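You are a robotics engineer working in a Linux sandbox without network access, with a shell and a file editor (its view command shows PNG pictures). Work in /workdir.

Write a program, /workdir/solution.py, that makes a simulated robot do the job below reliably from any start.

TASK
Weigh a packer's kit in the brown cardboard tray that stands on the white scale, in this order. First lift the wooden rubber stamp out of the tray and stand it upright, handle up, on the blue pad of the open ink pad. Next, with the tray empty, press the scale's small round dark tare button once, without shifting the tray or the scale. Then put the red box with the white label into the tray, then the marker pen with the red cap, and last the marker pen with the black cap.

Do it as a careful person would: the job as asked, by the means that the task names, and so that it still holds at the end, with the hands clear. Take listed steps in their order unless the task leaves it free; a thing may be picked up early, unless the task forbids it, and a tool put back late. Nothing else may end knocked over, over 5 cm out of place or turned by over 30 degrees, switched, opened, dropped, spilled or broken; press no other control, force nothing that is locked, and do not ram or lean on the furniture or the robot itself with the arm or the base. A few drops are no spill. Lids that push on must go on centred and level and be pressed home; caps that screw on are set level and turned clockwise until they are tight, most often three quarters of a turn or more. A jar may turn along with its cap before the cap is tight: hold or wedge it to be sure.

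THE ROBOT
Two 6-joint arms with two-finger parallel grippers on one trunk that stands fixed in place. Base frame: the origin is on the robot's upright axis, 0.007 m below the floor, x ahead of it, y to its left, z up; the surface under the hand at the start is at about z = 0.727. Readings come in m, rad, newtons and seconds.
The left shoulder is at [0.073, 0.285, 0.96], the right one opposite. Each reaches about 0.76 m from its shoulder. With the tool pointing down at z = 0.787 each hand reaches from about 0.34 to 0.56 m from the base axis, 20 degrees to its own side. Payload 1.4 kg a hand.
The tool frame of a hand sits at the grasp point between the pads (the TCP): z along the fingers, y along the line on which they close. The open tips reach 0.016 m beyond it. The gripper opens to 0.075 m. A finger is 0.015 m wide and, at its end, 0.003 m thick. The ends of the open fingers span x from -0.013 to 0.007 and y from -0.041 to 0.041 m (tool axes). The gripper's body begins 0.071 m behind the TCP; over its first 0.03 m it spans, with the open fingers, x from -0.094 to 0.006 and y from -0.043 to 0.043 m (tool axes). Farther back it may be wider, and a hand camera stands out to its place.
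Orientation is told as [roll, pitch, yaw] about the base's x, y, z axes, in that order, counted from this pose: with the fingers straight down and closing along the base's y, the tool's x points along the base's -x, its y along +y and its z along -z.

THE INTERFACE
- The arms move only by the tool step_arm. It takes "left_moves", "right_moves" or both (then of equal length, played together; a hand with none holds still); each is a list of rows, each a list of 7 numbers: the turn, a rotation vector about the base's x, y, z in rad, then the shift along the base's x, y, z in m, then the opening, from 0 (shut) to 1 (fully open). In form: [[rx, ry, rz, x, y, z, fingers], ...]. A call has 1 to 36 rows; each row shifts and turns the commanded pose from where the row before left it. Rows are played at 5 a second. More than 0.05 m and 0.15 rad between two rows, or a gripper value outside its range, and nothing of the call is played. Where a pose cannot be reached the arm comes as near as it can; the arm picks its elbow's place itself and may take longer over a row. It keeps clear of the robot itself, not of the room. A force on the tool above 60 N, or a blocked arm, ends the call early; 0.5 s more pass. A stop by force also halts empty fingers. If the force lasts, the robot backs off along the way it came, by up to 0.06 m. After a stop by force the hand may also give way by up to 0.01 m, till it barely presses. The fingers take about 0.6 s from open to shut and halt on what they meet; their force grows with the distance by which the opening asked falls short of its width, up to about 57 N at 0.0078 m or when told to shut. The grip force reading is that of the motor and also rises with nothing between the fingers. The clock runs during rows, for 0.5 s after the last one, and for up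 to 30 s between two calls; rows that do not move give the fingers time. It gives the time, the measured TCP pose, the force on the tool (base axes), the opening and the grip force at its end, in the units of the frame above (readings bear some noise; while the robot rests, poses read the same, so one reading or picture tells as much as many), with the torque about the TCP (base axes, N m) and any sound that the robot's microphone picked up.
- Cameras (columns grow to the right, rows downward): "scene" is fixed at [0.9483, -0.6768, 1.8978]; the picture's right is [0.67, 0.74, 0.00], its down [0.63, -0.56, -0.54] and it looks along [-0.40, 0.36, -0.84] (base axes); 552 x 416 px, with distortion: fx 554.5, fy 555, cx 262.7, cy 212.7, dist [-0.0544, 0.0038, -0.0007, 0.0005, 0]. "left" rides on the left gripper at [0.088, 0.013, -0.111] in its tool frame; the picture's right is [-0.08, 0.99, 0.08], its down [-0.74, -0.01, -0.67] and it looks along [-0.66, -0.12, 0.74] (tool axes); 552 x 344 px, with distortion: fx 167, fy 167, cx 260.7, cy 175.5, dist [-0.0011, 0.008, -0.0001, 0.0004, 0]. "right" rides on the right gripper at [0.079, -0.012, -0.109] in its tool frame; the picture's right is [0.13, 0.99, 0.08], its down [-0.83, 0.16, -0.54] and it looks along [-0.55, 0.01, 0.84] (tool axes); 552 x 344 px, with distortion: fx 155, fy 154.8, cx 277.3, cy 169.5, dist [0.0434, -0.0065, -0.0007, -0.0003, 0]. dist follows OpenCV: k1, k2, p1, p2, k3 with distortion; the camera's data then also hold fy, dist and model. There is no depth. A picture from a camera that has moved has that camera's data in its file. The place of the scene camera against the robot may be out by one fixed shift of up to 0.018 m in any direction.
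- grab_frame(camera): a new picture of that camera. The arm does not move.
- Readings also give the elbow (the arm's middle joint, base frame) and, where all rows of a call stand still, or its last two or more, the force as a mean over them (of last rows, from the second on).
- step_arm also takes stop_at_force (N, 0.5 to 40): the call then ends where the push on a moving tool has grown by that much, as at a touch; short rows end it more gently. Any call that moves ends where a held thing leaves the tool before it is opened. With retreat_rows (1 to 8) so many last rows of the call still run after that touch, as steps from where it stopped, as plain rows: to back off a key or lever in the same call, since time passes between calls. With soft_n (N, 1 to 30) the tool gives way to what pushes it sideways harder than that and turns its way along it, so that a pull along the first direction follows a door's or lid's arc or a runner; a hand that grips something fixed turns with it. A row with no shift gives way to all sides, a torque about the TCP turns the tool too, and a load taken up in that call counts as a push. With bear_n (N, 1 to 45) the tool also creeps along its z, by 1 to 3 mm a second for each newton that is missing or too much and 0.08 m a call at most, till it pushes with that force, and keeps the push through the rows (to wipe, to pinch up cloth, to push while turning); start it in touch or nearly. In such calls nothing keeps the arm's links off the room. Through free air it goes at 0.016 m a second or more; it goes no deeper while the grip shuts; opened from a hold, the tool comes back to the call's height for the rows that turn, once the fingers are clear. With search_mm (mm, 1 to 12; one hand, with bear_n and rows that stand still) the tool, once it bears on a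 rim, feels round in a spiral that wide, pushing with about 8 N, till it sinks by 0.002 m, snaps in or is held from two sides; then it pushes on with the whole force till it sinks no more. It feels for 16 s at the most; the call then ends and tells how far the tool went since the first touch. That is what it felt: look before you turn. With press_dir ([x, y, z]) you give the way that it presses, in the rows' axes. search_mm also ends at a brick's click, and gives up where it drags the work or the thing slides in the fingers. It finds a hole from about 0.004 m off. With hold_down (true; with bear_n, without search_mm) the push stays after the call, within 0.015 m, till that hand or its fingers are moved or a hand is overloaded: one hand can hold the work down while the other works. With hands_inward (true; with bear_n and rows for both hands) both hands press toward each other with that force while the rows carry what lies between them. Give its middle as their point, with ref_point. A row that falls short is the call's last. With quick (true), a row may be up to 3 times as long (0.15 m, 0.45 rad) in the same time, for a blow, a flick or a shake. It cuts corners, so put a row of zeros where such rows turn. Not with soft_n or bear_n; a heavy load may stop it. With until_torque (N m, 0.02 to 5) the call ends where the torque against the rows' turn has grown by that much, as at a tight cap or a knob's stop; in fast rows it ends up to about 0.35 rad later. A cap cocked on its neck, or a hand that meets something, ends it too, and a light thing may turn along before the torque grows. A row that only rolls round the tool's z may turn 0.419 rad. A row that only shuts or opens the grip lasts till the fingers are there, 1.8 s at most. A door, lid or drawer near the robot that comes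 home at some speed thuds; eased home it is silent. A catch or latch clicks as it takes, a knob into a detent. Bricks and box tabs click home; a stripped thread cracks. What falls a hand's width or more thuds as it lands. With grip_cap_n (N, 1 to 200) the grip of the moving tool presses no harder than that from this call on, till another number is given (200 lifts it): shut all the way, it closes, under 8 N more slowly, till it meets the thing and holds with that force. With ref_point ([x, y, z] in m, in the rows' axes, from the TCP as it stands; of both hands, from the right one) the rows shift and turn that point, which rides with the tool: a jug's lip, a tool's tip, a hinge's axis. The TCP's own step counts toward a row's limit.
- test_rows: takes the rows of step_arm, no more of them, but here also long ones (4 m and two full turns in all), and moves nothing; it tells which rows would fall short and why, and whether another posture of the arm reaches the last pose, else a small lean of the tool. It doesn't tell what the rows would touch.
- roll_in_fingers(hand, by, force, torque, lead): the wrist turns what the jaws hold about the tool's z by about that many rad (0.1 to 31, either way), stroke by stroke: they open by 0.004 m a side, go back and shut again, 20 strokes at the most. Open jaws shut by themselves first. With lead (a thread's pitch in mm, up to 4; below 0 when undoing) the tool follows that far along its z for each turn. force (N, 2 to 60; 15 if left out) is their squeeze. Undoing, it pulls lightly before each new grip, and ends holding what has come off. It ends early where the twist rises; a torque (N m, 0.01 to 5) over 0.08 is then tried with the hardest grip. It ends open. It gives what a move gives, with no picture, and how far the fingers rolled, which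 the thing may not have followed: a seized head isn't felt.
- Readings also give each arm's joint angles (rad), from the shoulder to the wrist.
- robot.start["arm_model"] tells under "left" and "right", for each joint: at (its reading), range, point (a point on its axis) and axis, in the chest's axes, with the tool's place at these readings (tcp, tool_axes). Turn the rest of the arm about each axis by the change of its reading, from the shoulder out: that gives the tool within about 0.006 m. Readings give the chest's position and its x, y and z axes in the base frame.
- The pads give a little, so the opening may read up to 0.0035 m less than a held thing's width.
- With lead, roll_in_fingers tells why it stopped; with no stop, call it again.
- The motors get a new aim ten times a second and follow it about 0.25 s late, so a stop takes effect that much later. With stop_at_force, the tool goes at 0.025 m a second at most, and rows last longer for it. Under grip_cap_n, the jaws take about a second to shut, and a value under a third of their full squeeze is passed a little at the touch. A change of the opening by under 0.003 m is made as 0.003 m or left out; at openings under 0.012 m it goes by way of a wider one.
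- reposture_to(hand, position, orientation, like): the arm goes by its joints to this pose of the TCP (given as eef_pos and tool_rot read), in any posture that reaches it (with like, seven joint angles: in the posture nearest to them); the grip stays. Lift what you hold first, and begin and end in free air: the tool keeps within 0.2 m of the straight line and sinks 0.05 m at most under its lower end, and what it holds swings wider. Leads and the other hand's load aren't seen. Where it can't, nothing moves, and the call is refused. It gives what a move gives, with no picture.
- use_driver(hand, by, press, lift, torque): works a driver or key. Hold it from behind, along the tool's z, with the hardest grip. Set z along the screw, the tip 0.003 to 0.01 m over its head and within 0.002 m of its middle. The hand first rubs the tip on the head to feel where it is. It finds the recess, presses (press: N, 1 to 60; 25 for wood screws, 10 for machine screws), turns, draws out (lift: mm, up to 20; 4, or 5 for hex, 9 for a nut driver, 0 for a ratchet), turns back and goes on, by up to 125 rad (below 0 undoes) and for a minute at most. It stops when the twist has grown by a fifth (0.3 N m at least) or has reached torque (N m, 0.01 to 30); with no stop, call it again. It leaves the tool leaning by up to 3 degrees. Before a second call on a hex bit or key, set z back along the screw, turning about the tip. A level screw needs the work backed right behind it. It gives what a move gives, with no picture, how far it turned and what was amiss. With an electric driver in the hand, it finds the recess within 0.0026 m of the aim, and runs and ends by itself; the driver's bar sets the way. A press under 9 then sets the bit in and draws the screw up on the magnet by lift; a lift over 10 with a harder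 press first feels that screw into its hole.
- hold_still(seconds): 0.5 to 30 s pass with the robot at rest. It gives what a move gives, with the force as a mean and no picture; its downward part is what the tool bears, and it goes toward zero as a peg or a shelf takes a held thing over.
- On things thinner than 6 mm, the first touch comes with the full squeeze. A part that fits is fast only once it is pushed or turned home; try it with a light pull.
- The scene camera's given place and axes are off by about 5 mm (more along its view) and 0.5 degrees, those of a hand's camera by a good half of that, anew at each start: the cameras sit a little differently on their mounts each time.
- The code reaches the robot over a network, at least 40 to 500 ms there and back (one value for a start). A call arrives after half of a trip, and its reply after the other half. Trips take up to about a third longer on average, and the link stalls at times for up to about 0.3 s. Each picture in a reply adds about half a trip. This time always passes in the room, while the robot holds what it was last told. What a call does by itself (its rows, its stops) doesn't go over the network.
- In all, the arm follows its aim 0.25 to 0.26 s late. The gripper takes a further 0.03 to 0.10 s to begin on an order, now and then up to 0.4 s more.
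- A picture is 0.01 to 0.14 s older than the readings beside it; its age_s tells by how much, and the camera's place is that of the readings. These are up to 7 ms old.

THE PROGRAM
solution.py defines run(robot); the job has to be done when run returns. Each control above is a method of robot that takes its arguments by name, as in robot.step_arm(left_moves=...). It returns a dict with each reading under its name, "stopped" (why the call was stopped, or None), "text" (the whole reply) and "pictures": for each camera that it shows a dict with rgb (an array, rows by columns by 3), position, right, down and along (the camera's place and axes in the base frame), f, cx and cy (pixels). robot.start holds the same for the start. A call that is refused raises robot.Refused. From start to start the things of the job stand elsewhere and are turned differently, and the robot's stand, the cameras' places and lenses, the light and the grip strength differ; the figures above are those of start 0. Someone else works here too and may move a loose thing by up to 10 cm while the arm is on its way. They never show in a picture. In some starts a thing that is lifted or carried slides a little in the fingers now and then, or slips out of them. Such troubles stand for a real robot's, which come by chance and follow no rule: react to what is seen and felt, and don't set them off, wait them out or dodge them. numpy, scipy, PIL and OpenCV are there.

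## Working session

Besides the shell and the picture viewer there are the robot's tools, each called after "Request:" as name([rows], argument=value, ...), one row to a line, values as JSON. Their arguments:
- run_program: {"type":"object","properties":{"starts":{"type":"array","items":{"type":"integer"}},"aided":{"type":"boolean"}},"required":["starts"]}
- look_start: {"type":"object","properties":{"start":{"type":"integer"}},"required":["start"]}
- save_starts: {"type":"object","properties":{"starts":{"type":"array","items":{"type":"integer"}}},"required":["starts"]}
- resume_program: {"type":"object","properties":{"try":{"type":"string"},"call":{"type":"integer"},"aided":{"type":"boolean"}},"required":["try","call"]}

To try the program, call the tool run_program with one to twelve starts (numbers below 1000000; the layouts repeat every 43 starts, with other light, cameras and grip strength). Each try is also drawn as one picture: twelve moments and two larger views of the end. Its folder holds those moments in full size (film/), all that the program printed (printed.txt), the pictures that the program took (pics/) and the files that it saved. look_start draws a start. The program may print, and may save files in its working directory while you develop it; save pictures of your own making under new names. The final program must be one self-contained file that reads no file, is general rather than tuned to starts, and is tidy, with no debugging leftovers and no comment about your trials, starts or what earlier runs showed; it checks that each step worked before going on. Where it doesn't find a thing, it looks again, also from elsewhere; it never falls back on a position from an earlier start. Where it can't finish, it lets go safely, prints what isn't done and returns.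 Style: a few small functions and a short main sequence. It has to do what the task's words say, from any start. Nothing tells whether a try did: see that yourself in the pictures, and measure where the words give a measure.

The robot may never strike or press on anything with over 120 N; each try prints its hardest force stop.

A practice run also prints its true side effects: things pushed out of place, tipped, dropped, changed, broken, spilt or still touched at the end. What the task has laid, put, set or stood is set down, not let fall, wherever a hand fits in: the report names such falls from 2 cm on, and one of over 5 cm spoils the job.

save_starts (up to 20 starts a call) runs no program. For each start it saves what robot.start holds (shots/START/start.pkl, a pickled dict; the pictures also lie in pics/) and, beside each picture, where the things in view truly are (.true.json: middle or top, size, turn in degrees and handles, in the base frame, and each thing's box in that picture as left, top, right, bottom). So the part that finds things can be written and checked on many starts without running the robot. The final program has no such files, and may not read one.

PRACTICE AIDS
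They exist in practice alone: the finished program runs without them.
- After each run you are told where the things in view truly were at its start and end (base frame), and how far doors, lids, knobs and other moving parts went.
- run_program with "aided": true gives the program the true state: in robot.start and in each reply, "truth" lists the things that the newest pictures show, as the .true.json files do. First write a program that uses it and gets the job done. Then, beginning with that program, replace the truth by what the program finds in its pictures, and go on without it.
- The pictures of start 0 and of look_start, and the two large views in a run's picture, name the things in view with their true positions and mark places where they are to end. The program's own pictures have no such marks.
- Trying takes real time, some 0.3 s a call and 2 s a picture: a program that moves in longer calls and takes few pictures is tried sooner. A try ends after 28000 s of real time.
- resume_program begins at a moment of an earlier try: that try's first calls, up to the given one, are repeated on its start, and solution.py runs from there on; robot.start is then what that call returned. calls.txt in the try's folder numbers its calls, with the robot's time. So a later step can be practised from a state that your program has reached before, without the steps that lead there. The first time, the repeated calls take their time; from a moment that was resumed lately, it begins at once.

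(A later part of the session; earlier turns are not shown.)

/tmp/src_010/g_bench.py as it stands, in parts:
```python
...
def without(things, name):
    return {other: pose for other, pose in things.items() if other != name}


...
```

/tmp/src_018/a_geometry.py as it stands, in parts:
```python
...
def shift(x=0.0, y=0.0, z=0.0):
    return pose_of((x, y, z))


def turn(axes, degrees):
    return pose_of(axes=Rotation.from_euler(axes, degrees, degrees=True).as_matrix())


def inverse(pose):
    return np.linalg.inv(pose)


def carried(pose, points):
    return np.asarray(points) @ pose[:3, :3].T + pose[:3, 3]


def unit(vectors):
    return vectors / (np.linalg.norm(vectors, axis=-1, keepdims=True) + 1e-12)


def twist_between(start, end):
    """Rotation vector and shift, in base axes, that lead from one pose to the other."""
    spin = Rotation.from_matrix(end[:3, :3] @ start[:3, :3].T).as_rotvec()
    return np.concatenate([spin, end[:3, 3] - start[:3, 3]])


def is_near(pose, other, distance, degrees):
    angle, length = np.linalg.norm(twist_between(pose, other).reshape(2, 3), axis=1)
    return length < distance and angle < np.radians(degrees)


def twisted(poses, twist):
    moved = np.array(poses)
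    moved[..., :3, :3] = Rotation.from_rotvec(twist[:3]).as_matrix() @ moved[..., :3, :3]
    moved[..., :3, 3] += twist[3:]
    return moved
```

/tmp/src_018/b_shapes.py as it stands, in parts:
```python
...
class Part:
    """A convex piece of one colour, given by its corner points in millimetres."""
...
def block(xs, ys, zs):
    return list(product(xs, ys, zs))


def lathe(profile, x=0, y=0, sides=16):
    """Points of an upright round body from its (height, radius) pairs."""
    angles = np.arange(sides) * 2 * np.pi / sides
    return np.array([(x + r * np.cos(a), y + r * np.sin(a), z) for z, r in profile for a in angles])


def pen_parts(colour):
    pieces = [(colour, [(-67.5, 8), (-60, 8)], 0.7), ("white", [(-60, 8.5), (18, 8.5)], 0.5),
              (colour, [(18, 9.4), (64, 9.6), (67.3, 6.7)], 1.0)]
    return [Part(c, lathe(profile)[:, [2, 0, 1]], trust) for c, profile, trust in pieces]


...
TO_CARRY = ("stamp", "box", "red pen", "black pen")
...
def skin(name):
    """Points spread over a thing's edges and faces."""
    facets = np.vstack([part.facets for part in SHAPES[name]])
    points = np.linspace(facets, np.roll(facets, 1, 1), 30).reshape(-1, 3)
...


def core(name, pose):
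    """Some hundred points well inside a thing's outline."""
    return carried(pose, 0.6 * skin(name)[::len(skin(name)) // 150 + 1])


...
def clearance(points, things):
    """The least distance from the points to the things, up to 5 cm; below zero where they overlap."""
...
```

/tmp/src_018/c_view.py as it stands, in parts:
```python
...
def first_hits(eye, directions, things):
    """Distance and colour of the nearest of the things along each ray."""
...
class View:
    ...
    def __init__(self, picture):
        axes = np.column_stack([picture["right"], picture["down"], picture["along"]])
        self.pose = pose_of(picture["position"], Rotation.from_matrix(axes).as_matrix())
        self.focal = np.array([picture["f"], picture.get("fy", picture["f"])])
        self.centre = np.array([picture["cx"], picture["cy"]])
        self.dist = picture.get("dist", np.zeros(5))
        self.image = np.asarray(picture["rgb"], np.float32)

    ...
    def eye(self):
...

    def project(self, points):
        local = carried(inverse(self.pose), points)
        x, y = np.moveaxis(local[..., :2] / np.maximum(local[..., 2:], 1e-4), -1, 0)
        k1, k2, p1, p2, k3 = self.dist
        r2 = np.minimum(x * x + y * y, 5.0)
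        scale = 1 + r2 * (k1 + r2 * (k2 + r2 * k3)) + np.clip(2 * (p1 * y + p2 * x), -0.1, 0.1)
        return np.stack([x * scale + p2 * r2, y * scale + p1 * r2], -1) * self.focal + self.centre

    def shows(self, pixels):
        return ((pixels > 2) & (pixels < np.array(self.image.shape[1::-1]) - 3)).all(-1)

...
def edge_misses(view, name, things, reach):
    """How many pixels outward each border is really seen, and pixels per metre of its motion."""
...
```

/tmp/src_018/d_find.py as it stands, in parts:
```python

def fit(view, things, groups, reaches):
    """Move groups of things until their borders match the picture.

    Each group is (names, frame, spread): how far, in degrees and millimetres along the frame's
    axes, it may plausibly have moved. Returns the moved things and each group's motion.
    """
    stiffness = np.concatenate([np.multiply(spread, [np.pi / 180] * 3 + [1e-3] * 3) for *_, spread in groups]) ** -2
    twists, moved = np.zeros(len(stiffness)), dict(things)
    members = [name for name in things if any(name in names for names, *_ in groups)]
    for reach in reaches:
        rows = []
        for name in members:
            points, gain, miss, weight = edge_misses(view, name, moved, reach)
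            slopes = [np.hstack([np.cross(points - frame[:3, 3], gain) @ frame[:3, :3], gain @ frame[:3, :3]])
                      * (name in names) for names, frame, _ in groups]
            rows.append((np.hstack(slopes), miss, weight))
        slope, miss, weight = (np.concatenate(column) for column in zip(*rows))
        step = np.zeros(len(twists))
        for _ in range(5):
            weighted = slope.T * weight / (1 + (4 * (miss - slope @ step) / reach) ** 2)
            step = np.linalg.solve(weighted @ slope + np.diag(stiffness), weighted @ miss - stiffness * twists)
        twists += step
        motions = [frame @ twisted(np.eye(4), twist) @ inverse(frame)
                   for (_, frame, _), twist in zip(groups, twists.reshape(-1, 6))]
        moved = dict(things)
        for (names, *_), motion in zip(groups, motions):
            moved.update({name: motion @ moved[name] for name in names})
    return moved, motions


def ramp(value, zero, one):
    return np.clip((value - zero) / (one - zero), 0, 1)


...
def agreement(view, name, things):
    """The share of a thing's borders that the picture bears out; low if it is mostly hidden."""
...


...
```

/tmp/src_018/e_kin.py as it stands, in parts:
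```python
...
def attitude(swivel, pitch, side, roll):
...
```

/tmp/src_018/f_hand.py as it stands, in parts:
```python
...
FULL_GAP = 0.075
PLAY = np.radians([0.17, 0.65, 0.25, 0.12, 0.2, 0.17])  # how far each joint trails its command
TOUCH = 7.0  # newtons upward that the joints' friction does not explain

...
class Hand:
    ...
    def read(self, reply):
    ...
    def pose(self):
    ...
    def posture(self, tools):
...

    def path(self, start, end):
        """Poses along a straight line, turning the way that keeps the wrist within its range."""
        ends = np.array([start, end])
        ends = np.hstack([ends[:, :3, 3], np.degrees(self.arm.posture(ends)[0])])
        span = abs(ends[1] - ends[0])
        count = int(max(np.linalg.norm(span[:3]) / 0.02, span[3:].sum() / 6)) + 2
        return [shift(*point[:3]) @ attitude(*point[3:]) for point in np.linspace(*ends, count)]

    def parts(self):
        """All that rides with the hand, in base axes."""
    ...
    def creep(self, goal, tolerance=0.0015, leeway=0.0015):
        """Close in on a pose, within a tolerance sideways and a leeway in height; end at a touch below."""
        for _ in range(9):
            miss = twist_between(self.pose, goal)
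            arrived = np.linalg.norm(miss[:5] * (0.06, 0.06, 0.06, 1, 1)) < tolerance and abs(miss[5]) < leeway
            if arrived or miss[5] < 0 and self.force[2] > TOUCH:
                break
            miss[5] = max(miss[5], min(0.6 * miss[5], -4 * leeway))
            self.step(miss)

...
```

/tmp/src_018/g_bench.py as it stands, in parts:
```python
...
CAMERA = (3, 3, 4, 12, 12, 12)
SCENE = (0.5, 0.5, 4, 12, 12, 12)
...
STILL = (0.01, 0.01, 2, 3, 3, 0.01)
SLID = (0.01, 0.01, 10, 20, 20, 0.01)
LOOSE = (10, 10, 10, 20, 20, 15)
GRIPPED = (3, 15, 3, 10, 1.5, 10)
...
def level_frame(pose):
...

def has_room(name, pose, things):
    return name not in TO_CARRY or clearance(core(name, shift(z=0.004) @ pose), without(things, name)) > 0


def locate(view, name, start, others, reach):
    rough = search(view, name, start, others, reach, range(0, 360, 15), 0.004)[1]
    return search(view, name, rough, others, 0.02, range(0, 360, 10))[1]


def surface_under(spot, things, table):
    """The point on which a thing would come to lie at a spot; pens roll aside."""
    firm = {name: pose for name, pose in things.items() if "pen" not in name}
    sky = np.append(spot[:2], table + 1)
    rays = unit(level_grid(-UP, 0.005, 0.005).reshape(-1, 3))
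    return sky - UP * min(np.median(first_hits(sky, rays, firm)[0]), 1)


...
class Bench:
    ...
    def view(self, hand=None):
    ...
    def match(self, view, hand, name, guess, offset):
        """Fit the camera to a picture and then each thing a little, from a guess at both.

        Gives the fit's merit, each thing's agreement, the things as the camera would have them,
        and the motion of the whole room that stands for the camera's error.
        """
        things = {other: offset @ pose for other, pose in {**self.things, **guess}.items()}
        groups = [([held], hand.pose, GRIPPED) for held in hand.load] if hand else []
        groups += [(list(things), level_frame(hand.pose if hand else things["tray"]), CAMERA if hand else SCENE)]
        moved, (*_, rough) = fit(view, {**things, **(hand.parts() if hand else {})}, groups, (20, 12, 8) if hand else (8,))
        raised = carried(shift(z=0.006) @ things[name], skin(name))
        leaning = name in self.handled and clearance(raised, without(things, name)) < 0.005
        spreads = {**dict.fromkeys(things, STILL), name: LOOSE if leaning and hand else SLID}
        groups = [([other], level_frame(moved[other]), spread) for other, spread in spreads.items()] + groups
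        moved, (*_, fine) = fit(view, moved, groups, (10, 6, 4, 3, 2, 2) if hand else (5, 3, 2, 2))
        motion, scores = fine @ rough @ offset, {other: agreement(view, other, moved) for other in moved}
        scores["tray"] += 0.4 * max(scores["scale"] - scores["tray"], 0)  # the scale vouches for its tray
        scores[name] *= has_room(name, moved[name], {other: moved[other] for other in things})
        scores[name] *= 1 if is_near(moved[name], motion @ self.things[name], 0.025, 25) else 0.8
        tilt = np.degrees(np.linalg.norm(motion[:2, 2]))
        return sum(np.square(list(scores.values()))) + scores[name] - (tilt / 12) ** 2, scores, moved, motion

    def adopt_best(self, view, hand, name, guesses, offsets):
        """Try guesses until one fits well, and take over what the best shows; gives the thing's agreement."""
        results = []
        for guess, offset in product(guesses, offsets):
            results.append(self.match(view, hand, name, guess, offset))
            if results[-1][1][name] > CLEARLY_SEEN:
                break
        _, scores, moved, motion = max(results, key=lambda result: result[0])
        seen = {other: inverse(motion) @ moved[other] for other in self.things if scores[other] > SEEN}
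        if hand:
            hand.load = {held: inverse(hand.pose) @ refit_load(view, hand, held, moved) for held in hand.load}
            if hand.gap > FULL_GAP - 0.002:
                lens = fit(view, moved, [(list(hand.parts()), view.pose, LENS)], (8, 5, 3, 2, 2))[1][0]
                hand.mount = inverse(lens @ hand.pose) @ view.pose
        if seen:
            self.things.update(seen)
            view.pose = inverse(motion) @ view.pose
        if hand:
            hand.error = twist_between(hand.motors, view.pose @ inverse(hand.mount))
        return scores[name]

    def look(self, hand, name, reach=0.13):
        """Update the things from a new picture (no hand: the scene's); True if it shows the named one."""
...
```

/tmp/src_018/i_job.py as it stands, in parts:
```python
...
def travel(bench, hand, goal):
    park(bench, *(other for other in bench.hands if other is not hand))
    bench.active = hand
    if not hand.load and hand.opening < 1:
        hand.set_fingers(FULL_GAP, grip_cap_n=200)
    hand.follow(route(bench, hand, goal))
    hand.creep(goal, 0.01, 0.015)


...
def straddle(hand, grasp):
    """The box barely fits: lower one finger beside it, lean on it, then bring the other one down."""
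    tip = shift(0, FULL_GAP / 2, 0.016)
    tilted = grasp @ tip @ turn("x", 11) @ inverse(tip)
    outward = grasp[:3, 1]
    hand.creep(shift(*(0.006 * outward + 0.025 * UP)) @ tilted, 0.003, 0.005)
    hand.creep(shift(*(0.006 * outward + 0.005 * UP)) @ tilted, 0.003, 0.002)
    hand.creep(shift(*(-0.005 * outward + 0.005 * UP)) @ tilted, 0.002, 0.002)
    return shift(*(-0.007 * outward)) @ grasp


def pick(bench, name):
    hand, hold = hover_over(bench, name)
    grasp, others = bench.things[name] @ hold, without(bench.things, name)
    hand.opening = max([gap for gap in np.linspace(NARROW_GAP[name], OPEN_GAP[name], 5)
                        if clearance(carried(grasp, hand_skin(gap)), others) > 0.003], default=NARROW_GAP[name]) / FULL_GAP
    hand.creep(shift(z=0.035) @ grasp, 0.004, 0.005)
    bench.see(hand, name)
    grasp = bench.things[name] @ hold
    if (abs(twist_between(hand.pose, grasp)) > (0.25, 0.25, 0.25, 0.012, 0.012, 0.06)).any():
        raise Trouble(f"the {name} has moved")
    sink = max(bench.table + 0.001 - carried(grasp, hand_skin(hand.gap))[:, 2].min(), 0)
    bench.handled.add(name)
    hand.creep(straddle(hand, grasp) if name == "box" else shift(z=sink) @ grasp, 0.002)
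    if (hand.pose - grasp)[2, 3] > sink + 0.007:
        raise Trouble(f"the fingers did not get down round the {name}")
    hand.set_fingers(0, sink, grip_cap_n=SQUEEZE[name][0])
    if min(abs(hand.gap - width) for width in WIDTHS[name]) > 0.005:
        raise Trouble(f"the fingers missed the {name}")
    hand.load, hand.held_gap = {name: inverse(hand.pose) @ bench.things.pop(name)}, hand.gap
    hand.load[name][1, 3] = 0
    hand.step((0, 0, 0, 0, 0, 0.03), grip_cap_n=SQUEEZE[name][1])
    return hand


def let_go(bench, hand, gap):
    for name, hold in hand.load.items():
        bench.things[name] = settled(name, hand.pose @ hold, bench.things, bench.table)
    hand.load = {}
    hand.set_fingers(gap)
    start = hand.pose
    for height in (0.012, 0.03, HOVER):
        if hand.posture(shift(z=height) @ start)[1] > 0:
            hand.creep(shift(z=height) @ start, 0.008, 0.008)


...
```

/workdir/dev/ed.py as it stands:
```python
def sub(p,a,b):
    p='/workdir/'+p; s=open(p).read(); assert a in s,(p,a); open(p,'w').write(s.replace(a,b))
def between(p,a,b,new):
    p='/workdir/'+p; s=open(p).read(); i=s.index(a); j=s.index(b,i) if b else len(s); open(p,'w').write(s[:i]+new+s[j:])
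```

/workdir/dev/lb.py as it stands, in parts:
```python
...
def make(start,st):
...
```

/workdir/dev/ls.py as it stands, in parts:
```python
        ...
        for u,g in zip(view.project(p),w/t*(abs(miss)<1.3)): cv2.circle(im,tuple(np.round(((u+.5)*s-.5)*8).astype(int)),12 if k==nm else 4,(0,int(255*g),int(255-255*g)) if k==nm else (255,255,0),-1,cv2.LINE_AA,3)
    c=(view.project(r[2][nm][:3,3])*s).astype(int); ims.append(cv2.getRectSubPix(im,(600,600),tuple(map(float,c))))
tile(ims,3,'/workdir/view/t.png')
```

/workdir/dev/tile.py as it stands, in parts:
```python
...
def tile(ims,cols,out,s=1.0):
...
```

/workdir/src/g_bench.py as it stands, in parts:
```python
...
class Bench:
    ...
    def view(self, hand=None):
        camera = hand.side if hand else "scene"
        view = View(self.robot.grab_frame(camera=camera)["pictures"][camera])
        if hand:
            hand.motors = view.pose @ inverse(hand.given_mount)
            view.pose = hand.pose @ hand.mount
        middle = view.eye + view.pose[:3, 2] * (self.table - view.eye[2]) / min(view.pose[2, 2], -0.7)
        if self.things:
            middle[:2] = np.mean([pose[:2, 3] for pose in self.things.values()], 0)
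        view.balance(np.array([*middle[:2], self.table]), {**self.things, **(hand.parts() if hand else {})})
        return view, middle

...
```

```bash
cd /workdir/dev && export OMP_NUM_THREADS=1 OPENBLAS_NUM_THREADS=1 && python - <<'E'
from ed import *
# lens
sub('src/c_view.py','''        self.dist = picture.get("dist", np.zeros(5))
''','''        k1, k2, p1, p2, k3 = picture.get("dist", np.zeros(5))
        self.radial, self.tangential = np.poly1d([k3, k2, k1, 1]), np.array([p2, p1])
        radii = np.linspace(0, 2.3, 100)
        self.widest = radii[np.argmax(radii * self.radial(radii ** 2))]  # beyond it the lens model folds back
''')
between('src/c_view.py','        x, y = np.moveaxis(local[..., :2]','    def shows','''        flat = local[..., :2] / np.maximum(local[..., 2:], 1e-4)
        square = np.minimum(np.sum(flat ** 2, -1, keepdims=True), self.widest ** 2)
        scale = self.radial(square) + np.clip(2 * flat @ self.tangential, -0.1, 0.1)[..., None]
        return (flat * scale + self.tangential * square) * self.focal + self.centre

''')
# fit with a starting motion
between('src/d_find.py','def fit(','def ramp','''def displaced(things, groups, twists):
    """The things after each group has moved by its twist, and each group's motion."""
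    moved, motions = dict(things), []
    for (names, frame, _), twist in zip(groups, twists.reshape(-1, 6)):
        motions.append(frame @ twisted(np.eye(4), twist) @ inverse(frame))
        moved.update({name: motions[-1] @ moved[name] for name in names})
    return moved, motions


def fit(view, things, groups, reaches, start=()):
    """Move groups of things until their borders match the picture, searching so many pixels wide in each round.

    Each group is (names, frame, spread): how far, in degrees and millimetres along the frame's
    axes, it may plausibly have moved. The last groups begin with the motions in start.
    """
    stiffness = np.ravel([np.multiply(spread, [np.pi / 180] * 3 + [1e-3] * 3) for *_, spread in groups]) ** -2
    start = [np.eye(4)] * (len(groups) - len(start)) + list(start)
    twists = np.ravel([twist_between(np.eye(4), inverse(frame) @ motion @ frame)
                       for (_, frame, _), motion in zip(groups, start)])
    members = [name for name in things if any(name in names for names, *_ in groups)]
    for reach in reaches:
        moved, rows = displaced(things, groups, twists)[0], []
        for name in members:
            points, gain, miss, weight = edge_misses(view, name, moved, reach)
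            slopes = [np.hstack([np.cross(points - frame[:3, 3], gain) @ frame[:3, :3], gain @ frame[:3, :3]])
                      * (name in names) for names, frame, _ in groups]
            rows.append((np.hstack(slopes), miss, weight))
        slope, miss, weight = (np.concatenate(column) for column in zip(*rows))
        step = np.zeros(len(twists))
        for _ in range(5):
            weighted = slope.T * weight / (1 + (4 * (miss - slope @ step) / reach) ** 2)
            step = np.linalg.solve(weighted @ slope + np.diag(stiffness), weighted @ miss - stiffness * twists)
        twists += step
    return displaced(things, groups, twists)


''')
between('src/g_bench.py','        things = {other: offset @ pose for','    def adopt_best','''        things = {**self.things, **guess}
        everything = {**things, **(hand.parts() if hand else {})}
        groups = [([held], hand.pose, GRIPPED) for held in hand.load] if hand else []
        groups += [(list(things), level_frame(hand.pose if hand else things["tray"]), CAMERA if hand else SCENE)]
        rough = fit(view, everything, groups, (20, 12, 8) if hand else (8,), [offset])[1]
        raised = carried(shift(z=0.006) @ things[name], skin(name))
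        leaning = name in self.handled and clearance(raised, without(things, name)) < 0.005
        spreads = {**dict.fromkeys(things, STILL), name: LOOSE if leaning and hand else SLID}
        groups = [([other], level_frame(things[other]), spread) for other, spread in spreads.items()] + groups
        moved, (*_, motion) = fit(view, everything, groups, (10, 6, 4, 3, 2, 2) if hand else (5, 3, 2, 2), rough)
        scores = {other: agreement(view, other, moved) for other in moved}
        scores["tray"] += 0.4 * max(scores["scale"] - scores["tray"], 0)  # the scale vouches for its tray
        scores[name] *= has_room(name, moved[name], {other: moved[other] for other in things})
        scores[name] *= 1 if is_near(moved[name], motion @ self.things[name], 0.025, 25) else 0.8
        merit = sum(np.square(list(scores.values()))) + scores[name] - np.sum((motion[:2, 2] / 0.2) ** 2)
        return merit, {**scores, **dict.fromkeys(guess, scores[name])}, moved, motion

''')
between('src/g_bench.py','def has_room','def locate','''def firm(things):
    """The things that do not roll aside."""
    return {name: pose for name, pose in things.items() if "pen" not in name}


def has_room(name, pose, things):
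    return name not in TO_CARRY or clearance(core(name, shift(z=0.004) @ pose), without(firm(things), name)) > 0


''')
sub('src/g_bench.py','''    """The point on which a thing would come to lie at a spot; pens roll aside."""
    firm = {name: pose for name, pose in things.items() if "pen" not in name}
''','''    """The point on which a thing would come to lie at a spot."""
''')
sub('src/g_bench.py','first_hits(sky, rays, firm)','first_hits(sky, rays, firm(things))')
# reach
sub('src/f_hand.py','''TOUCH = 7.0''','''LEANS = np.array([turn("xy", lean) for lean in sorted(product(range(-14, 15, 2), repeat=2), key=np.linalg.norm)])
TOUCH = 7.0''')
sub('src/f_hand.py','''    def path(self''','''    def within_reach(self, pose):
        """The pose, leant about the TCP as little as the arm's reach demands."""
        leant = LEANS @ pose
        leant[:, :3, 3] = pose[:3, 3]
        return leant[np.argmax(np.minimum(self.posture(leant)[1], 0.04))]

    def path(self''')
sub('src/f_hand.py','return [shift(*point[:3]) @ attitude(*point[3:]) for point','return [self.within_reach(shift(*point[:3]) @ attitude(*point[3:])) for point')
sub('src/f_hand.py','''        for _ in range(9):
            miss = twist_between(self.pose, goal)''','''        for _ in range(9):
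            miss = twist_between(self.pose, self.within_reach(goal))''')
sub('src/i_job.py','''        if hand.posture(shift(z=height) @ start)[1] > 0:
            hand.creep(''','''        hand.creep(''')
sub('src/i_job.py','''    tip = shift(0, FULL_GAP / 2, 0.016)
    tilted = grasp @ tip @ turn("x", 11) @ inverse(tip)
    outward = grasp[:3, 1]
''','''    tips = {side: shift(0, side * FULL_GAP / 2, 0.016) for side in (1, -1)}
    tilts = {side: grasp @ tip @ turn("x", side * 11) @ inverse(tip) for side, tip in tips.items()}
    side = max(tilts, key=lambda side: min(hand.posture(tilts[side])[1], 0.3))
    tilted, outward = tilts[side], side * grasp[:3, 1]
''')
sub('src/i_job.py','''    grasp = bench.things[name] @ hold
    if (abs''','''    grasp = hand.within_reach(bench.things[name] @ hold)
    if (abs''')
E
cat > le.py <<'E'
"""le.py run:n...: redo looks, print the outcome"""
import sys; A=sys.argv[1:]; sys.argv=['',0,1]
exec(open('/workdir/dev/lb.py').read().split('def one')[0])
np.set_printoptions(suppress=True,precision=1,linewidth=200); S=np.array([57.3]*3+[1000]*3)
for a in A:
    f,ns=a.split(':'); start,o=pickle.load(open('/workdir/looks/%s.pkl'%f,'rb')); prev=None
    for n in ns.split(','):
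        st=[s for s in o if s['n']==int(n)][0]; b,h=make(start,st); nm=st['name']
        if prev and h: b.things=prev[0].things; h.error=prev[1].error; h.mount=prev[1].mount; h.load=prev[1].load
        ok=b.look(h,nm); prev=b,h
        if not h: print(f,n,nm,st['ok'],ok); continue
        rel=lambda T,H:(inverse(T)@H)[:3,3]*1000
        print(f,n,nm,st['ok'],ok,'err',h.error*S,'rel',rel(b.things[nm],h.pose),'was',rel(st['things_after'][nm],twisted(h.motors,st['after'])),'mount',twist_between(h.given_mount,h.mount)*S,*[(p[:3,3]*1000,np.degrees(np.arcsin(p[2,0])).round()) for p in h.load.values()])
E
python le.py 018_start2:120,123,136,140,143 018_start13:93,96,111,115,118 018_start28:177,180 018_start35:175 012_start3:167 018_start28:212
```

```text
018_start2 120 black pen True True err [ -2.1  -1.9  -0.5   2.7 -11.3  17.8] rel [-17.2  -9.7  97. ] was [-20.2 -19.2  96.8] mount [-0.4  0.3  0.1 -0.5 -0.8  1.3]
018_start2 123 black pen True True err [ -2.2  -3.6  -0.1  -4.2 -11.4  16.5] rel [ 5.3 12.8 44.6] was [ 6.8  9.4 55.6] mount [-0.4  0.3  0.1 -0.5 -0.8  1.3]
018_start2 136 black pen True True err [-4.  -4.3  0.1 -5.6 -8.7 16.9] rel [-1.6 -3.1 73.5] was [ -1.9 -15.5  72.1] mount [-0.4  0.3  0.1 -0.5 -0.8  1.3]
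018_start2 140 black pen True True err [-4.4 -5.2 -0.3 -5.6 -7.6 17.7] rel [ 2.2 11.1 89.7] was [ 2.2  9.7 89.8] mount [-0.4  0.3  0.  -0.5 -0.9  1.3]
018_start2 143 black pen True True err [-2.5 -6.5 -0.8 -5.  -7.9 15.4] rel [-0.1  7.4 42.7] was [-0.1  7.  43.3] mount [-0.4  0.3  0.  -0.5 -0.9  1.3]
018_start13 93 red pen True True err [ -0.2  -2.5  -1.2   4.  -16.9  -0.4] rel [-23.5   5.4  88.3] was [-23.3   4.6  88.4] mount [-0.2  0.  -0.   0.6  1.6  0.7]
018_start13 96 red pen True True err [ -0.3  -6.8  -1.4   1.6 -17.4   6.7] rel [-10.6  11.7  53.4] was [-8.7 11.8 55.3] mount [-0.2  0.  -0.   0.6  1.6  0.7]
018_start13 111 red pen True True err [  0.9  -0.7  -2.    0.8 -21.8   7. ] rel [-7.7 27.7 19.1] was [-9.2 26.8 15.4] mount [-0.2  0.  -0.   0.6  1.6  0.7]
018_start13 115 red pen True True err [ -0.4  -3.1  -1.8  -0.7 -15.1   4. ] rel [  4.7 -18.2  93.6] was [  4.7 -15.8  94.1] mount [-0.2  0.   0.   0.6  1.5  1. ]
018_start13 118 red pen True True err [ -1.1  -5.3  -1.4  -0.1 -16.5   5.4] rel [ 5.4 -1.3 48.4] was [ 6.3  0.6 49. ] mount [-0.2  0.   0.   0.6  1.5  1. ]
018_start28 177 black pen True True err [ 2.5 -1.3 -1.   0.9  6.  -6. ] rel [50.6  2.4 93.2] was [50.   2.9 94.2] mount [-0.1  0.3 -0.1 -1.2  1.3 -2.3]
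018_start28 180 black pen True True err [ 2.1  0.1 -1.2  0.7  4.9 -4. ] rel [53.3  0.6 44.4] was [55.1  0.3 46.7] mount [-0.1  0.3 -0.1 -1.2  1.3 -2.3]
018_start35 175 black pen False True err [ -1.9   0.    1.   -9.8 -10.2   1.4] rel [ -9.1  11.5 102.2] was [ -8.7  14.1 101.9] mount [-0.1  0.1  0.  -2.  -0.8 -0.7]
012_start3 167 black pen False True err [ 1.1 -1.1 -0.2  8.3 -3.8  7.5] rel [10.7  0.3 78.4] was [10.9  0.3 78.5] mount [-0.4  0.1  0.1 -4.2  3.1  3.2]
018_start28 212 black pen False False err [ 0.9 -1.6 -2.2  6.5  5.6 -5.2] rel [57.2  1.4 89.5] was [ 41.6 -15.6  86.5] mount [-0.1  0.3 -0.1 -1.2  1.3 -2.3]
```

```bash
cd /workdir && export OMP_NUM_THREADS=1 OPENBLAS_NUM_THREADS=1 && sed -i 's/c=(view.project(r\[2\]\[nm\]\[:3,3\])\*s).astype(int)/u=view.project(carried(r[2][nm],skin(nm))).clip(0,rgb.shape[1::-1]); c=((u.min(0)+u.max(0))\/2*s).astype(int)/' dev/ls.py && Z=3.2 python dev/ls.py 018_start13:96 018_start2:143 012_start3:103 | grep -v '^  '
```

```text
018_start13:96 True
018_start2:143 True
012_start3:103 True
```

View /workdir/view/t.png

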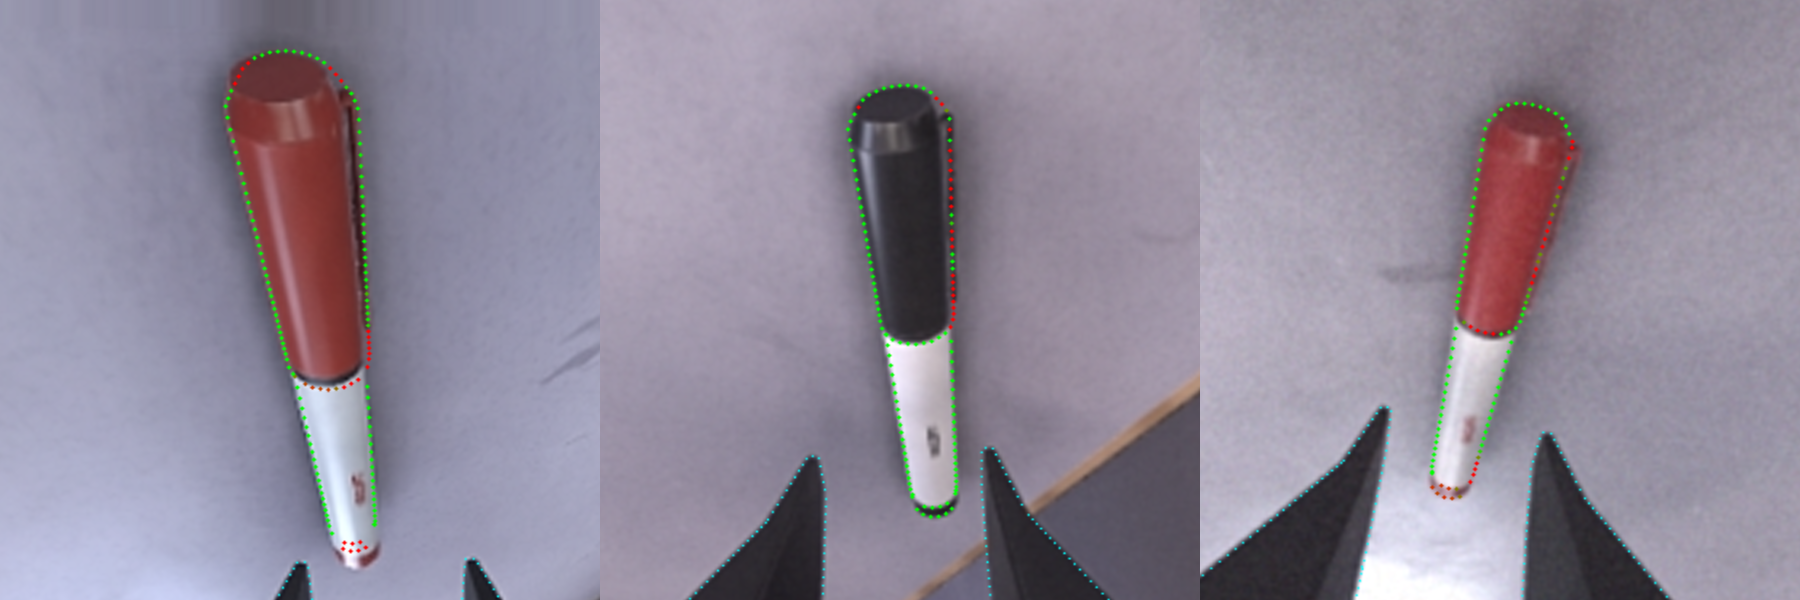

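```bash
cd /workdir/dev && export OMP_NUM_THREADS=1 OPENBLAS_NUM_THREADS=1 && cat > pp.py <<'E'
"""rectified pens on the table, from well-anchored looks"""
import sys; sys.argv=['',0,1]
exec(open('/workdir/dev/lb.py').read().split('def one')[0])
from tile import tile
np.set_printoptions(suppress=True,precision=1,linewidth=200)
ims=[]; D=[]
for f in sorted(glob.glob('/workdir/looks/01[28]*.pkl')):
    start,o=pickle.load(open(f,'rb'))
    for st in o:
        nm=st['name']
        if 'pen' not in nm or not st['side'] or nm in st['handled'] : continue
        b,h=make(start,st); v=b.view(h)[0]; _,sc,T,mo=b.match(v,h,nm,{},np.eye(4))
        anch=sum(sc[k]>.7 for k in ('scale','ink pad','tray'))
        p,g,miss,w=edge_misses(v,nm,T,5); loc=carried(inverse(T[nm]),p)*1000; mm=miss/np.linalg.norm(g,axis=1)*1000; d=unit(g)@T[nm][:3,:3]
        eye=carried(inverse(T[nm]),v.eye)*1000
        def m(k): return np.median(mm[k&(w>.1)]) if (k&(w>.1)).sum()>1 else np.nan
        side=abs(d[:,0])<.2
        print(f[-15:-4],st['n'],nm[0],anch,eye.round(),'body',np.array([m(side&(loc[:,0]<15)&(d[:,1]*s>0)) for s in(1,-1)]),'cap',np.array([m(side&(abs(loc[:,0]-x)<7)&(d[:,1]*s>0)) for s in(1,-1) for x in (25,40,54)]))
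        if anch and len(ims)<8 and h.gap<.07:
            x,y=np.meshgrid(np.linspace(-.08,.08,800),np.linspace(.02,-.02,200)); P=carried(T[nm],np.dstack([x,y,0*x]))
            im=cv2.remap(list(st['reply']['pictures'].values())[0]['rgb'][...,::-1].copy(),v.project(P).astype('f'),None,cv2.INTER_CUBIC)
            for k in range(0,800,50): im[:8,k]=(0,255,0)
            cv2.putText(im,str(eye.round()),(2,195),0,.5,(0,255,255),1); ims.append(im)
tile(ims,2,'/workdir/view/t.png')
E
python pp.py
```

```text
/012_start0 140 r 2 [-72.  -4. 193.] body [0.2 0.1] cap [-0.4 -0.5 -0.6  0.2 -0.4 -0.3]
/012_start0 144 r 2 [-83.  12. 146.] body [0.2 0. ] cap [-0.7 -1.  -1.   0.6 -0.6 -0.3]
/012_start0 174 b 2 [-82. -68. 174.] body [ 0.  -0.1] cap [-0.2 -0.   0.1  0.1  0.3  nan]
/012_start0 177 b 0 [-81. -77. 127.] body [0.1 0. ] cap [-0.2 -0.2 -2.3  nan  nan  nan]
/012_start3 100 r 0 [115.  -6. 169.] body [-0.2 -0.4] cap [-0.2  0.1  0.  -0.9  0.9  0.9]
/012_start3 103 r 0 [109.  13. 120.] body [-0.1 -0.1] cap [-0.1 -0.1 -0.1 -0.7  2.  -1.2]
/012_start3 139 b 2 [-80.  10. 205.] body [-0.  -0.1] cap [-0.  -0.  -0.1 -0.5  1.2  1.2]
/012_start3 142 b 2 [-82.  11. 151.] body [ 0.1 -0.2] cap [-0.3 -0.4  0.1  0.9  0.7  0.7]
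/012_start5 111 r 0 [-139.    1.  147.] body [-0.1 -0.5] cap [ nan -0.2 -0.2  nan  0.1  0.4]
/012_start5 114 r 0 [-133.   -2.  102.] body [-0.1 -0.4] cap [ nan -0.3 -0.2 -0.   0.8 -1. ]
/012_start5 121 r 0 [-133.   -3.  165.] body [ 0.  -0.3] cap [ nan -0.2 -0.2  0.2  0.8  0.4]
/012_start5 125 r 0 [-134.   -5.  145.] body [-0.1 -0.4] cap [ nan -0.1 -0.1  0.4  0.4  0.7]
/012_start5 128 r 0 [-133.   -3.  103.] body [-0.2 -0.4] cap [ nan -0.3 -0.3  nan  0.6 -0.7]
/012_start5 136 r 0 [-133.   -4.  169.] body [ 0.  -0.2] cap [ nan -0.2 -0.   0.1  0.4  0.2]
/012_start5 140 r 0 [-136.   -5.  140.] body [-0.1 -0.5] cap [ nan -0.2 -0.1 -0.1  0.2  0.5]
/012_start5 143 r 0 [-135.   -2.  101.] body [-0.2 -0.4] cap [ nan -0.3 -0.2  nan  0.3 -0.7]
/012_start5 150 r 0 [-137.   -5.  160.] body [-0.1 -0.5] cap [ nan -0.2 -0.1  0.4  0.2  0.1]
/012_start5 154 r 0 [-133.   -4.  157.] body [-0.1 -0.3] cap [ nan -0.3 -0.2  nan  0.7  0.4]
/012_start5 157 r 0 [-134.   -0.   98.] body [-0.2 -0.4] cap [ nan -0.3 -0.2  nan  0.3 -0.9]
/012_start5 164 r 0 [-135.   -3.  161.] body [-0.  -0.3] cap [ nan -0.1 -0.1  nan  0.3  0.7]
/012_start5 168 r 0 [-137.   -4.  139.] body [-0.1 -0.4] cap [ nan -0.2 -0.3  nan  0.6 -1.3]
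/012_start5 171 r 0 [-133.   -1.  105.] body [-0.1 -0.4] cap [ nan -0.4 -0.3  0.1 -0.4 -0.7]
/012_start5 178 r 0 [-132.   -5.  170.] body [-0.  -0.3] cap [ nan -0.2 -0.1  0.6  0.3  0.4]
/012_start5 182 r 0 [-137.   -4.  136.] body [-0.1 -0.4] cap [ nan -0.3 -0.3  0.5  0.5  0.4]
/012_start5 185 r 0 [-134.    1.  105.] body [-0.1 -0.5] cap [-0.2 -0.4 -0.3  0.1  0.1 -0.5]
/012_start5 193 r 0 [-136.   -7.  165.] body [-0.  -0.4] cap [ nan -0.3 -0.1  0.5  0.2  0.2]
/012_start5 197 r 0 [-134.   -4.  151.] body [-0.  -0.3] cap [ nan -0.5 -0.3  nan  0.1  0.4]
/012_start5 200 r 0 [-133.    5.  102.] body [-0.1 -0.4] cap [-0.3 -0.5 -0.4  nan  1.1 -0.4]
/012_start5 207 r 0 [-135.   -5.  167.] body [ 0.  -0.2] cap [ nan -0.3 -0.1  0.6  0.5  0.2]
/012_start6 134 r 0 [-78. -60. 189.] body [-0. -0.] cap [-3.8 -3.6  0.3 -0.   2.3  2.1]
/012_start6 137 r 0 [-77. -57. 140.] body [ 0. -0.] cap [ 0.5  0.  -0.1  nan  nan  nan]
/012_start6 168 b 0 [141. -36. 126.] body [0.5 0.2] cap [-0.2  0.   nan  0.  -1.7  nan]
/012_start6 172 b 0 [138. -19.  59.] body [0.3 0.6] cap [-0.1  0.3  0.4 -0.3 -0.6 -1.3]
/012_start8 164 r 2 [-116.   13.  178.] body [ 0.1 -0. ] cap [ 0.  -0.1 -0.  -0.1  0.6  0.7]
/012_start8 167 r 2 [-114.    8.  126.] body [ 0.1 -0. ] cap [ 0.4 -0.4 -0.2  0.7  0.7  0.5]
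/012_start8 197 b 0 [-148.    0.  139.] body [ 0.  -0.4] cap [ 2.4 -0.7 -0.6 -3.3 -7.1 -7.2]
/012_start8 200 b 0 [-149.    4.  101.] body [-0.1 -0.5] cap [ 2.8 -1.7 -0.8  nan -5.8 -6. ]
018_start10 90 r 2 [134.  -9. 125.] body [-0.2 -0.2] cap [ 0.1 -0.   nan -0.4  0.7  0.7]
018_start10 93 r 2 [140.  -8.  83.] body [ 0. -0.] cap [nan 0.5 0.2 0.3 1.1 1.2]
018_start10 140 b 1 [ 83. -79. 177.] body [ 0.3 -0. ] cap [-0.3 -0.   0.2 -1.1  0.   0.1]
018_start10 143 b 2 [ 83. -87. 133.] body [0.2 0.5] cap [-0.3 -0.   0.1 -0.  -0.2 -3.5]
018_start13 93 r 0 [101.  29. 127.] body [-0.2 -0.8] cap [-0.1  0.   nan  0.1  0.   nan]
018_start13 96 r 0 [111.  29.  94.] body [ 0.1 -0.4] cap [-0.1 -0.   0.1 -1.8  0.2 -0. ]
018_start16 87 r 0 [-115.    3.  174.] body [-0.  -0.5] cap [-0.2 -0.4 -0.2  0.2  0.3  0.1]
018_start16 91 r 0 [-117.   -9.  114.] body [-0.  -0.5] cap [ nan -0.2 -0.   0.2  0.3  0.2]
018_start16 123 b 2 [-132.    9.  147.] body [0.1 0.1] cap [-0.3 -0.3 -0.1  1.5  1.5 -1.4]
018_start16 126 b 2 [-128.    7.   96.] body [0.1 0.1] cap [-0.2 -0.3 -0.3  nan -0.9 -0.7]
/018_start2 86 r 2 [111. -20. 173.] body [0.3 0.1] cap [0.  0.1 0.1 0.5 0.8 0.9]
/018_start2 90 r 2 [115. -31. 116.] body [0.4 0. ] cap [0.  0.1 0.2 0.2 0.4 0.3]
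/018_start2 120 b 0 [ 62. -21. 204.] body [0.  0.1] cap [-4.7 -0.2 -0.3 -0.6 -0.9  1.9]
/018_start2 123 b 0 [ 92.  -4. 148.] body [ 0.1 -0. ] cap [-0.   0.1  0.1  0.   1.3  1.3]
018_start28 103 r 0 [145.  18. 137.] body [-0. -0.] cap [ nan  nan  nan -0.5  nan  nan]
018_start28 106 r 0 [152.  28.  61.] body [-3.8 -2.2] cap [-0.2 -0.   0.  -0.5  0.1 -0. ]
018_start28 177 b 0 [184. -19. 120.] body [0.3 0.2] cap [-0.5 -0.   0.1  0.2 -0.8  0.1]
018_start28 180 b 0 [185. -19.  78.] body [0.5 0.6] cap [-0.2 -0.1  0.1  0.1 -0.6 -2.6]
018_start35 108 r 2 [-172.   44.  137.] body [ 0.2 -0. ] cap [ nan -0.6 -0.9  0.8  0.  -0.1]
018_start35 111 r 1 [-176.   43.   96.] body [ 0.1 -0.1] cap [nan nan nan nan 0.6 0.3]
018_start35 143 b 1 [101.  43. 177.] body [ 0.2 -0. ] cap [-0.1  0.1  0.2  0.6  0.6  0.5]
018_start35 146 b 1 [100.  43. 136.] body [ 0.2 -0. ] cap [-0.2  0.1  0.2 -4.5  0.4  0.2]
/018_start5 91 r 0 [-144.    3.  151.] body [-0.1 -0.5] cap [ nan -0.3 -0.2  nan  0.5  0.1]
/018_start5 94 r 0 [-133.   -2.  105.] body [-0.1 -0.4] cap [ nan -0.3 -0.3  nan  0.5 -0.7]
/018_start5 124 b 3 [113. -12. 170.] body [0.  0.1] cap [-0.  -0.2 -0.4 -1.  -0.6 -0.9]
/018_start5 127 b 0 [113.  -3. 122.] body [0.2 0.3] cap [-0.2 -0.1 -0.2 -1.  -0.7 -0.6]
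```

View /workdir/view/t.png

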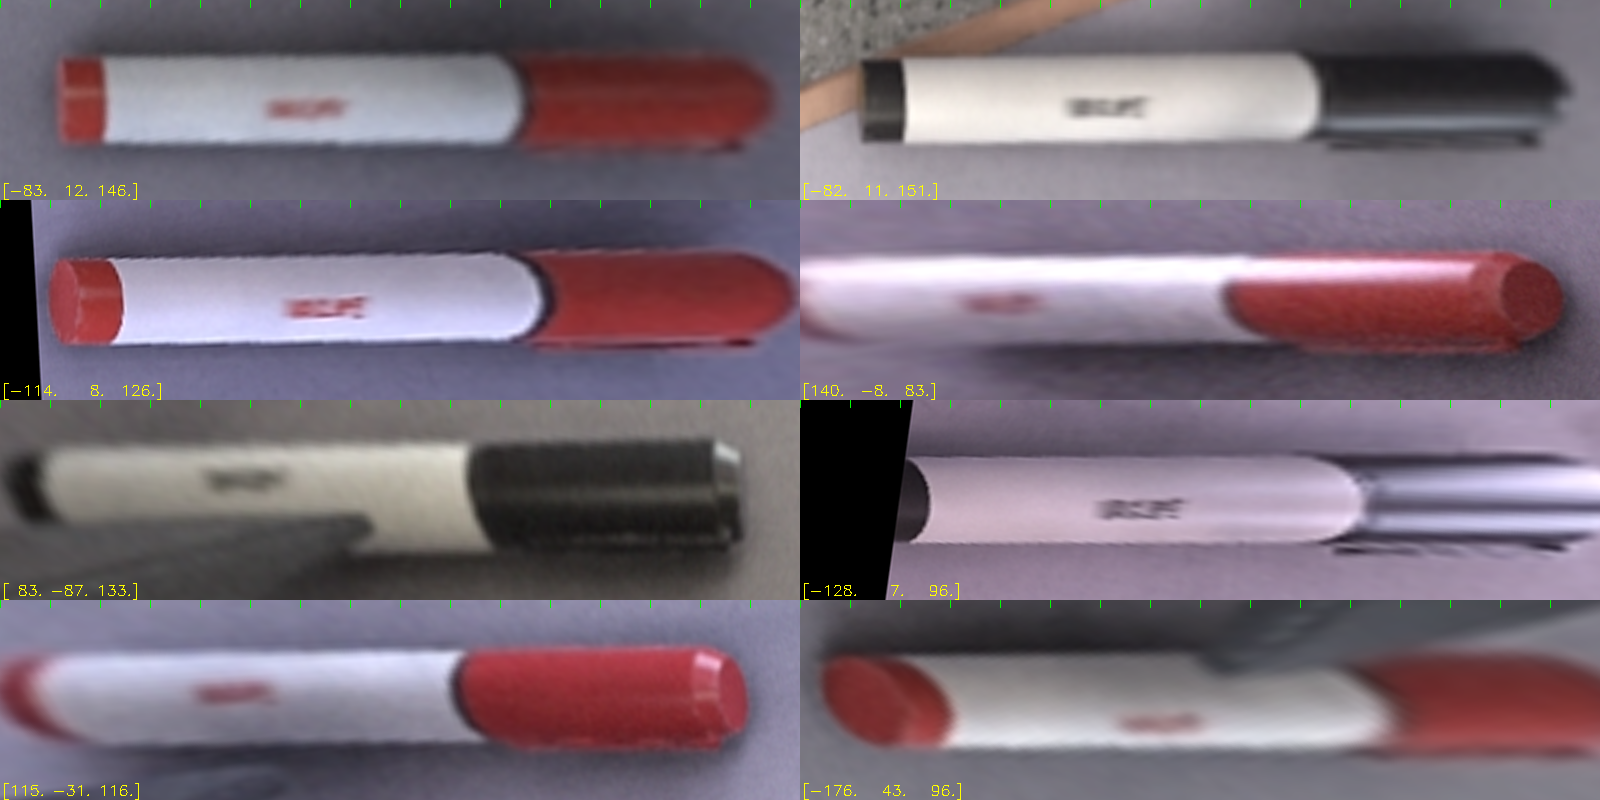

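```bash
cd /workdir/dev && export OMP_NUM_THREADS=1 OPENBLAS_NUM_THREADS=1 && cat > pq.py <<'E'
"""pen looks: hover then low, with only the pen known; compare with anchored fits"""
import sys; sys.argv=['',0,1]
exec(open('/workdir/dev/lb.py').read().split('def one')[0])
np.set_printoptions(suppress=True,precision=1,linewidth=200); S=np.array([57.3]*3+[1000]*3)
def job(a):
    f,start,s1,s2=a; nm=s1['name']
    b,h=make(start,s1); e0=h.error.copy(); ok1=b.look(h,nm); e1=h.error.copy(); T1=b.things[nm]
    b2,h2=make(start,s2); b2.things=dict(b.things); h2.error=h.error; h2.mount=h.mount
    if hasattr(h,'looked_from'): h2.looked_from=h.looked_from
    ok2=b2.look(h2,nm)
    d=((inverse(b2.things[nm])@h2.pose)-(inverse(T1)@twisted(h2.motors,e1)))[:3,3]*1000
    if abs(d).max()>3 or not(ok1 and ok2): print(f[-15:-4],s2['n'],ok1,ok2,d,((e1-e0)*S)[[0,1,2,5]],((h2.error-e1)*S)[[0,1,2,5]],flush=True)
    return [*d,*((h2.error-e1)*S)[:3]]
jobs=[]
for f in sorted(glob.glob('/workdir/looks/0[1-9][0-9]*.pkl')):
    if '/010' in f: continue
    start,o=pickle.load(open(f,'rb')); done=set()
    for s1,s2 in zip(o,o[1:]):
        if 'pen' in s2['name'] and s2['name']==s1['name'] and s2['side'] and .026<s2['hand']['gap']<.05 and s2['name'] not in done|s2['handled']: jobs.append((f,start,s1,s2)); done.add(s2['name'])
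R=np.array(Pool(2).map(job,jobs,1)); print(len(R),'rms',np.sqrt((R**2).mean(0)),'mean',R.mean(0))
E
python pq.py; python - <<'E'
from ed import *
between('src/b_shapes.py','def pen_parts','def finger_parts','''def pen_parts(colour):
    """A marker along x: its plug, barrel, cap and the cap's clip."""
    pieces = [(colour, [(-67.5, 8), (-60, 8)], 1.0), ("white", [(-60, 8.5), (18, 8.5)], 0.5),
              (colour, [(18, 9.25), (63, 9.3), (67.3, 7)], 0.7)]
    return [*(Part(shade, lathe(profile)[:, [2, 0, 1]], trust) for shade, profile, trust in pieces),
            Part(colour, block((22, 62), (-10.5, -8), (-3, 0)), 0.15)]


''')
E
python pq.py
```

```text
/012_start3 142 True True [-0.4  0.1 -3.3] [-0.3  0.9 -0.   3. ] [-0.2  0.3  0.2 -3.3]
/012_start3 103 True True [-0.2  3.8  1.9] [ 0.9  1.8 -0.1  2.2] [1.8 1.6 0.4 1.9]
018_start10 143 True True [ 3.4 -2.8  2. ] [ 0.6 -0.2  0.2 -0.7] [-1.6 -0.8 -0.7  2. ]
018_start13 96 True True [7.6 4.3 7. ] [ 0.3  0.5 -0.1 -5.6] [-0.1 -4.3 -0.2  7. ]
018_start28 180 True True [2.5 3.  2. ] [ 0.5 -0.9  0.  -3.1] [-0.4  1.4 -0.2  2. ]
22 rms [2.3 2.2 2.1 0.9 1.3 0.2] mean [ 1.5  0.8  0.3  0.1 -0.4 -0. ]
/012_start3 142 True True [-0.4  0.  -3.9] [-0.2  0.9 -0.1  3.7] [-0.2  0.2  0.3 -3.9]
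/012_start3 103 True True [ 0.5  3.6 -0.4] [ 0.7  2.4 -0.2  2.7] [ 0.4  0.3 -0.  -0.4]
018_start10 143 True True [ 3.6 -1.8  1.4] [ 0.5 -0.3  0.2 -0.6] [-1.2 -0.4 -0.7  1.4]
018_start13 96 True True [3.5 1.8 0.7] [ 0.7  3.7 -0.1  0.9] [-0.8 -0.7 -0.   0.7]
018_start16 91 True True [ 2.2 -3.3  0.4] [-0.4 -1.2  1.2 -0.6] [ 0.9 -0.5 -0.1  0.4]
/018_start2 90 True True [3.  1.6 1. ] [-1.8  0.3  0.2  7. ] [-0.1 -0.1 -0.2  1. ]
018_start28 180 True True [5.4 3.1 0.1] [-0.7  1.9 -0.2  1.5] [ 0.1  0.4 -0.2  0.1]
22 rms [2.1 1.8 1.2 1.1 0.8 0.2] mean [ 1.4  0.5 -0.2 -0.1 -0.2  0. ]
```

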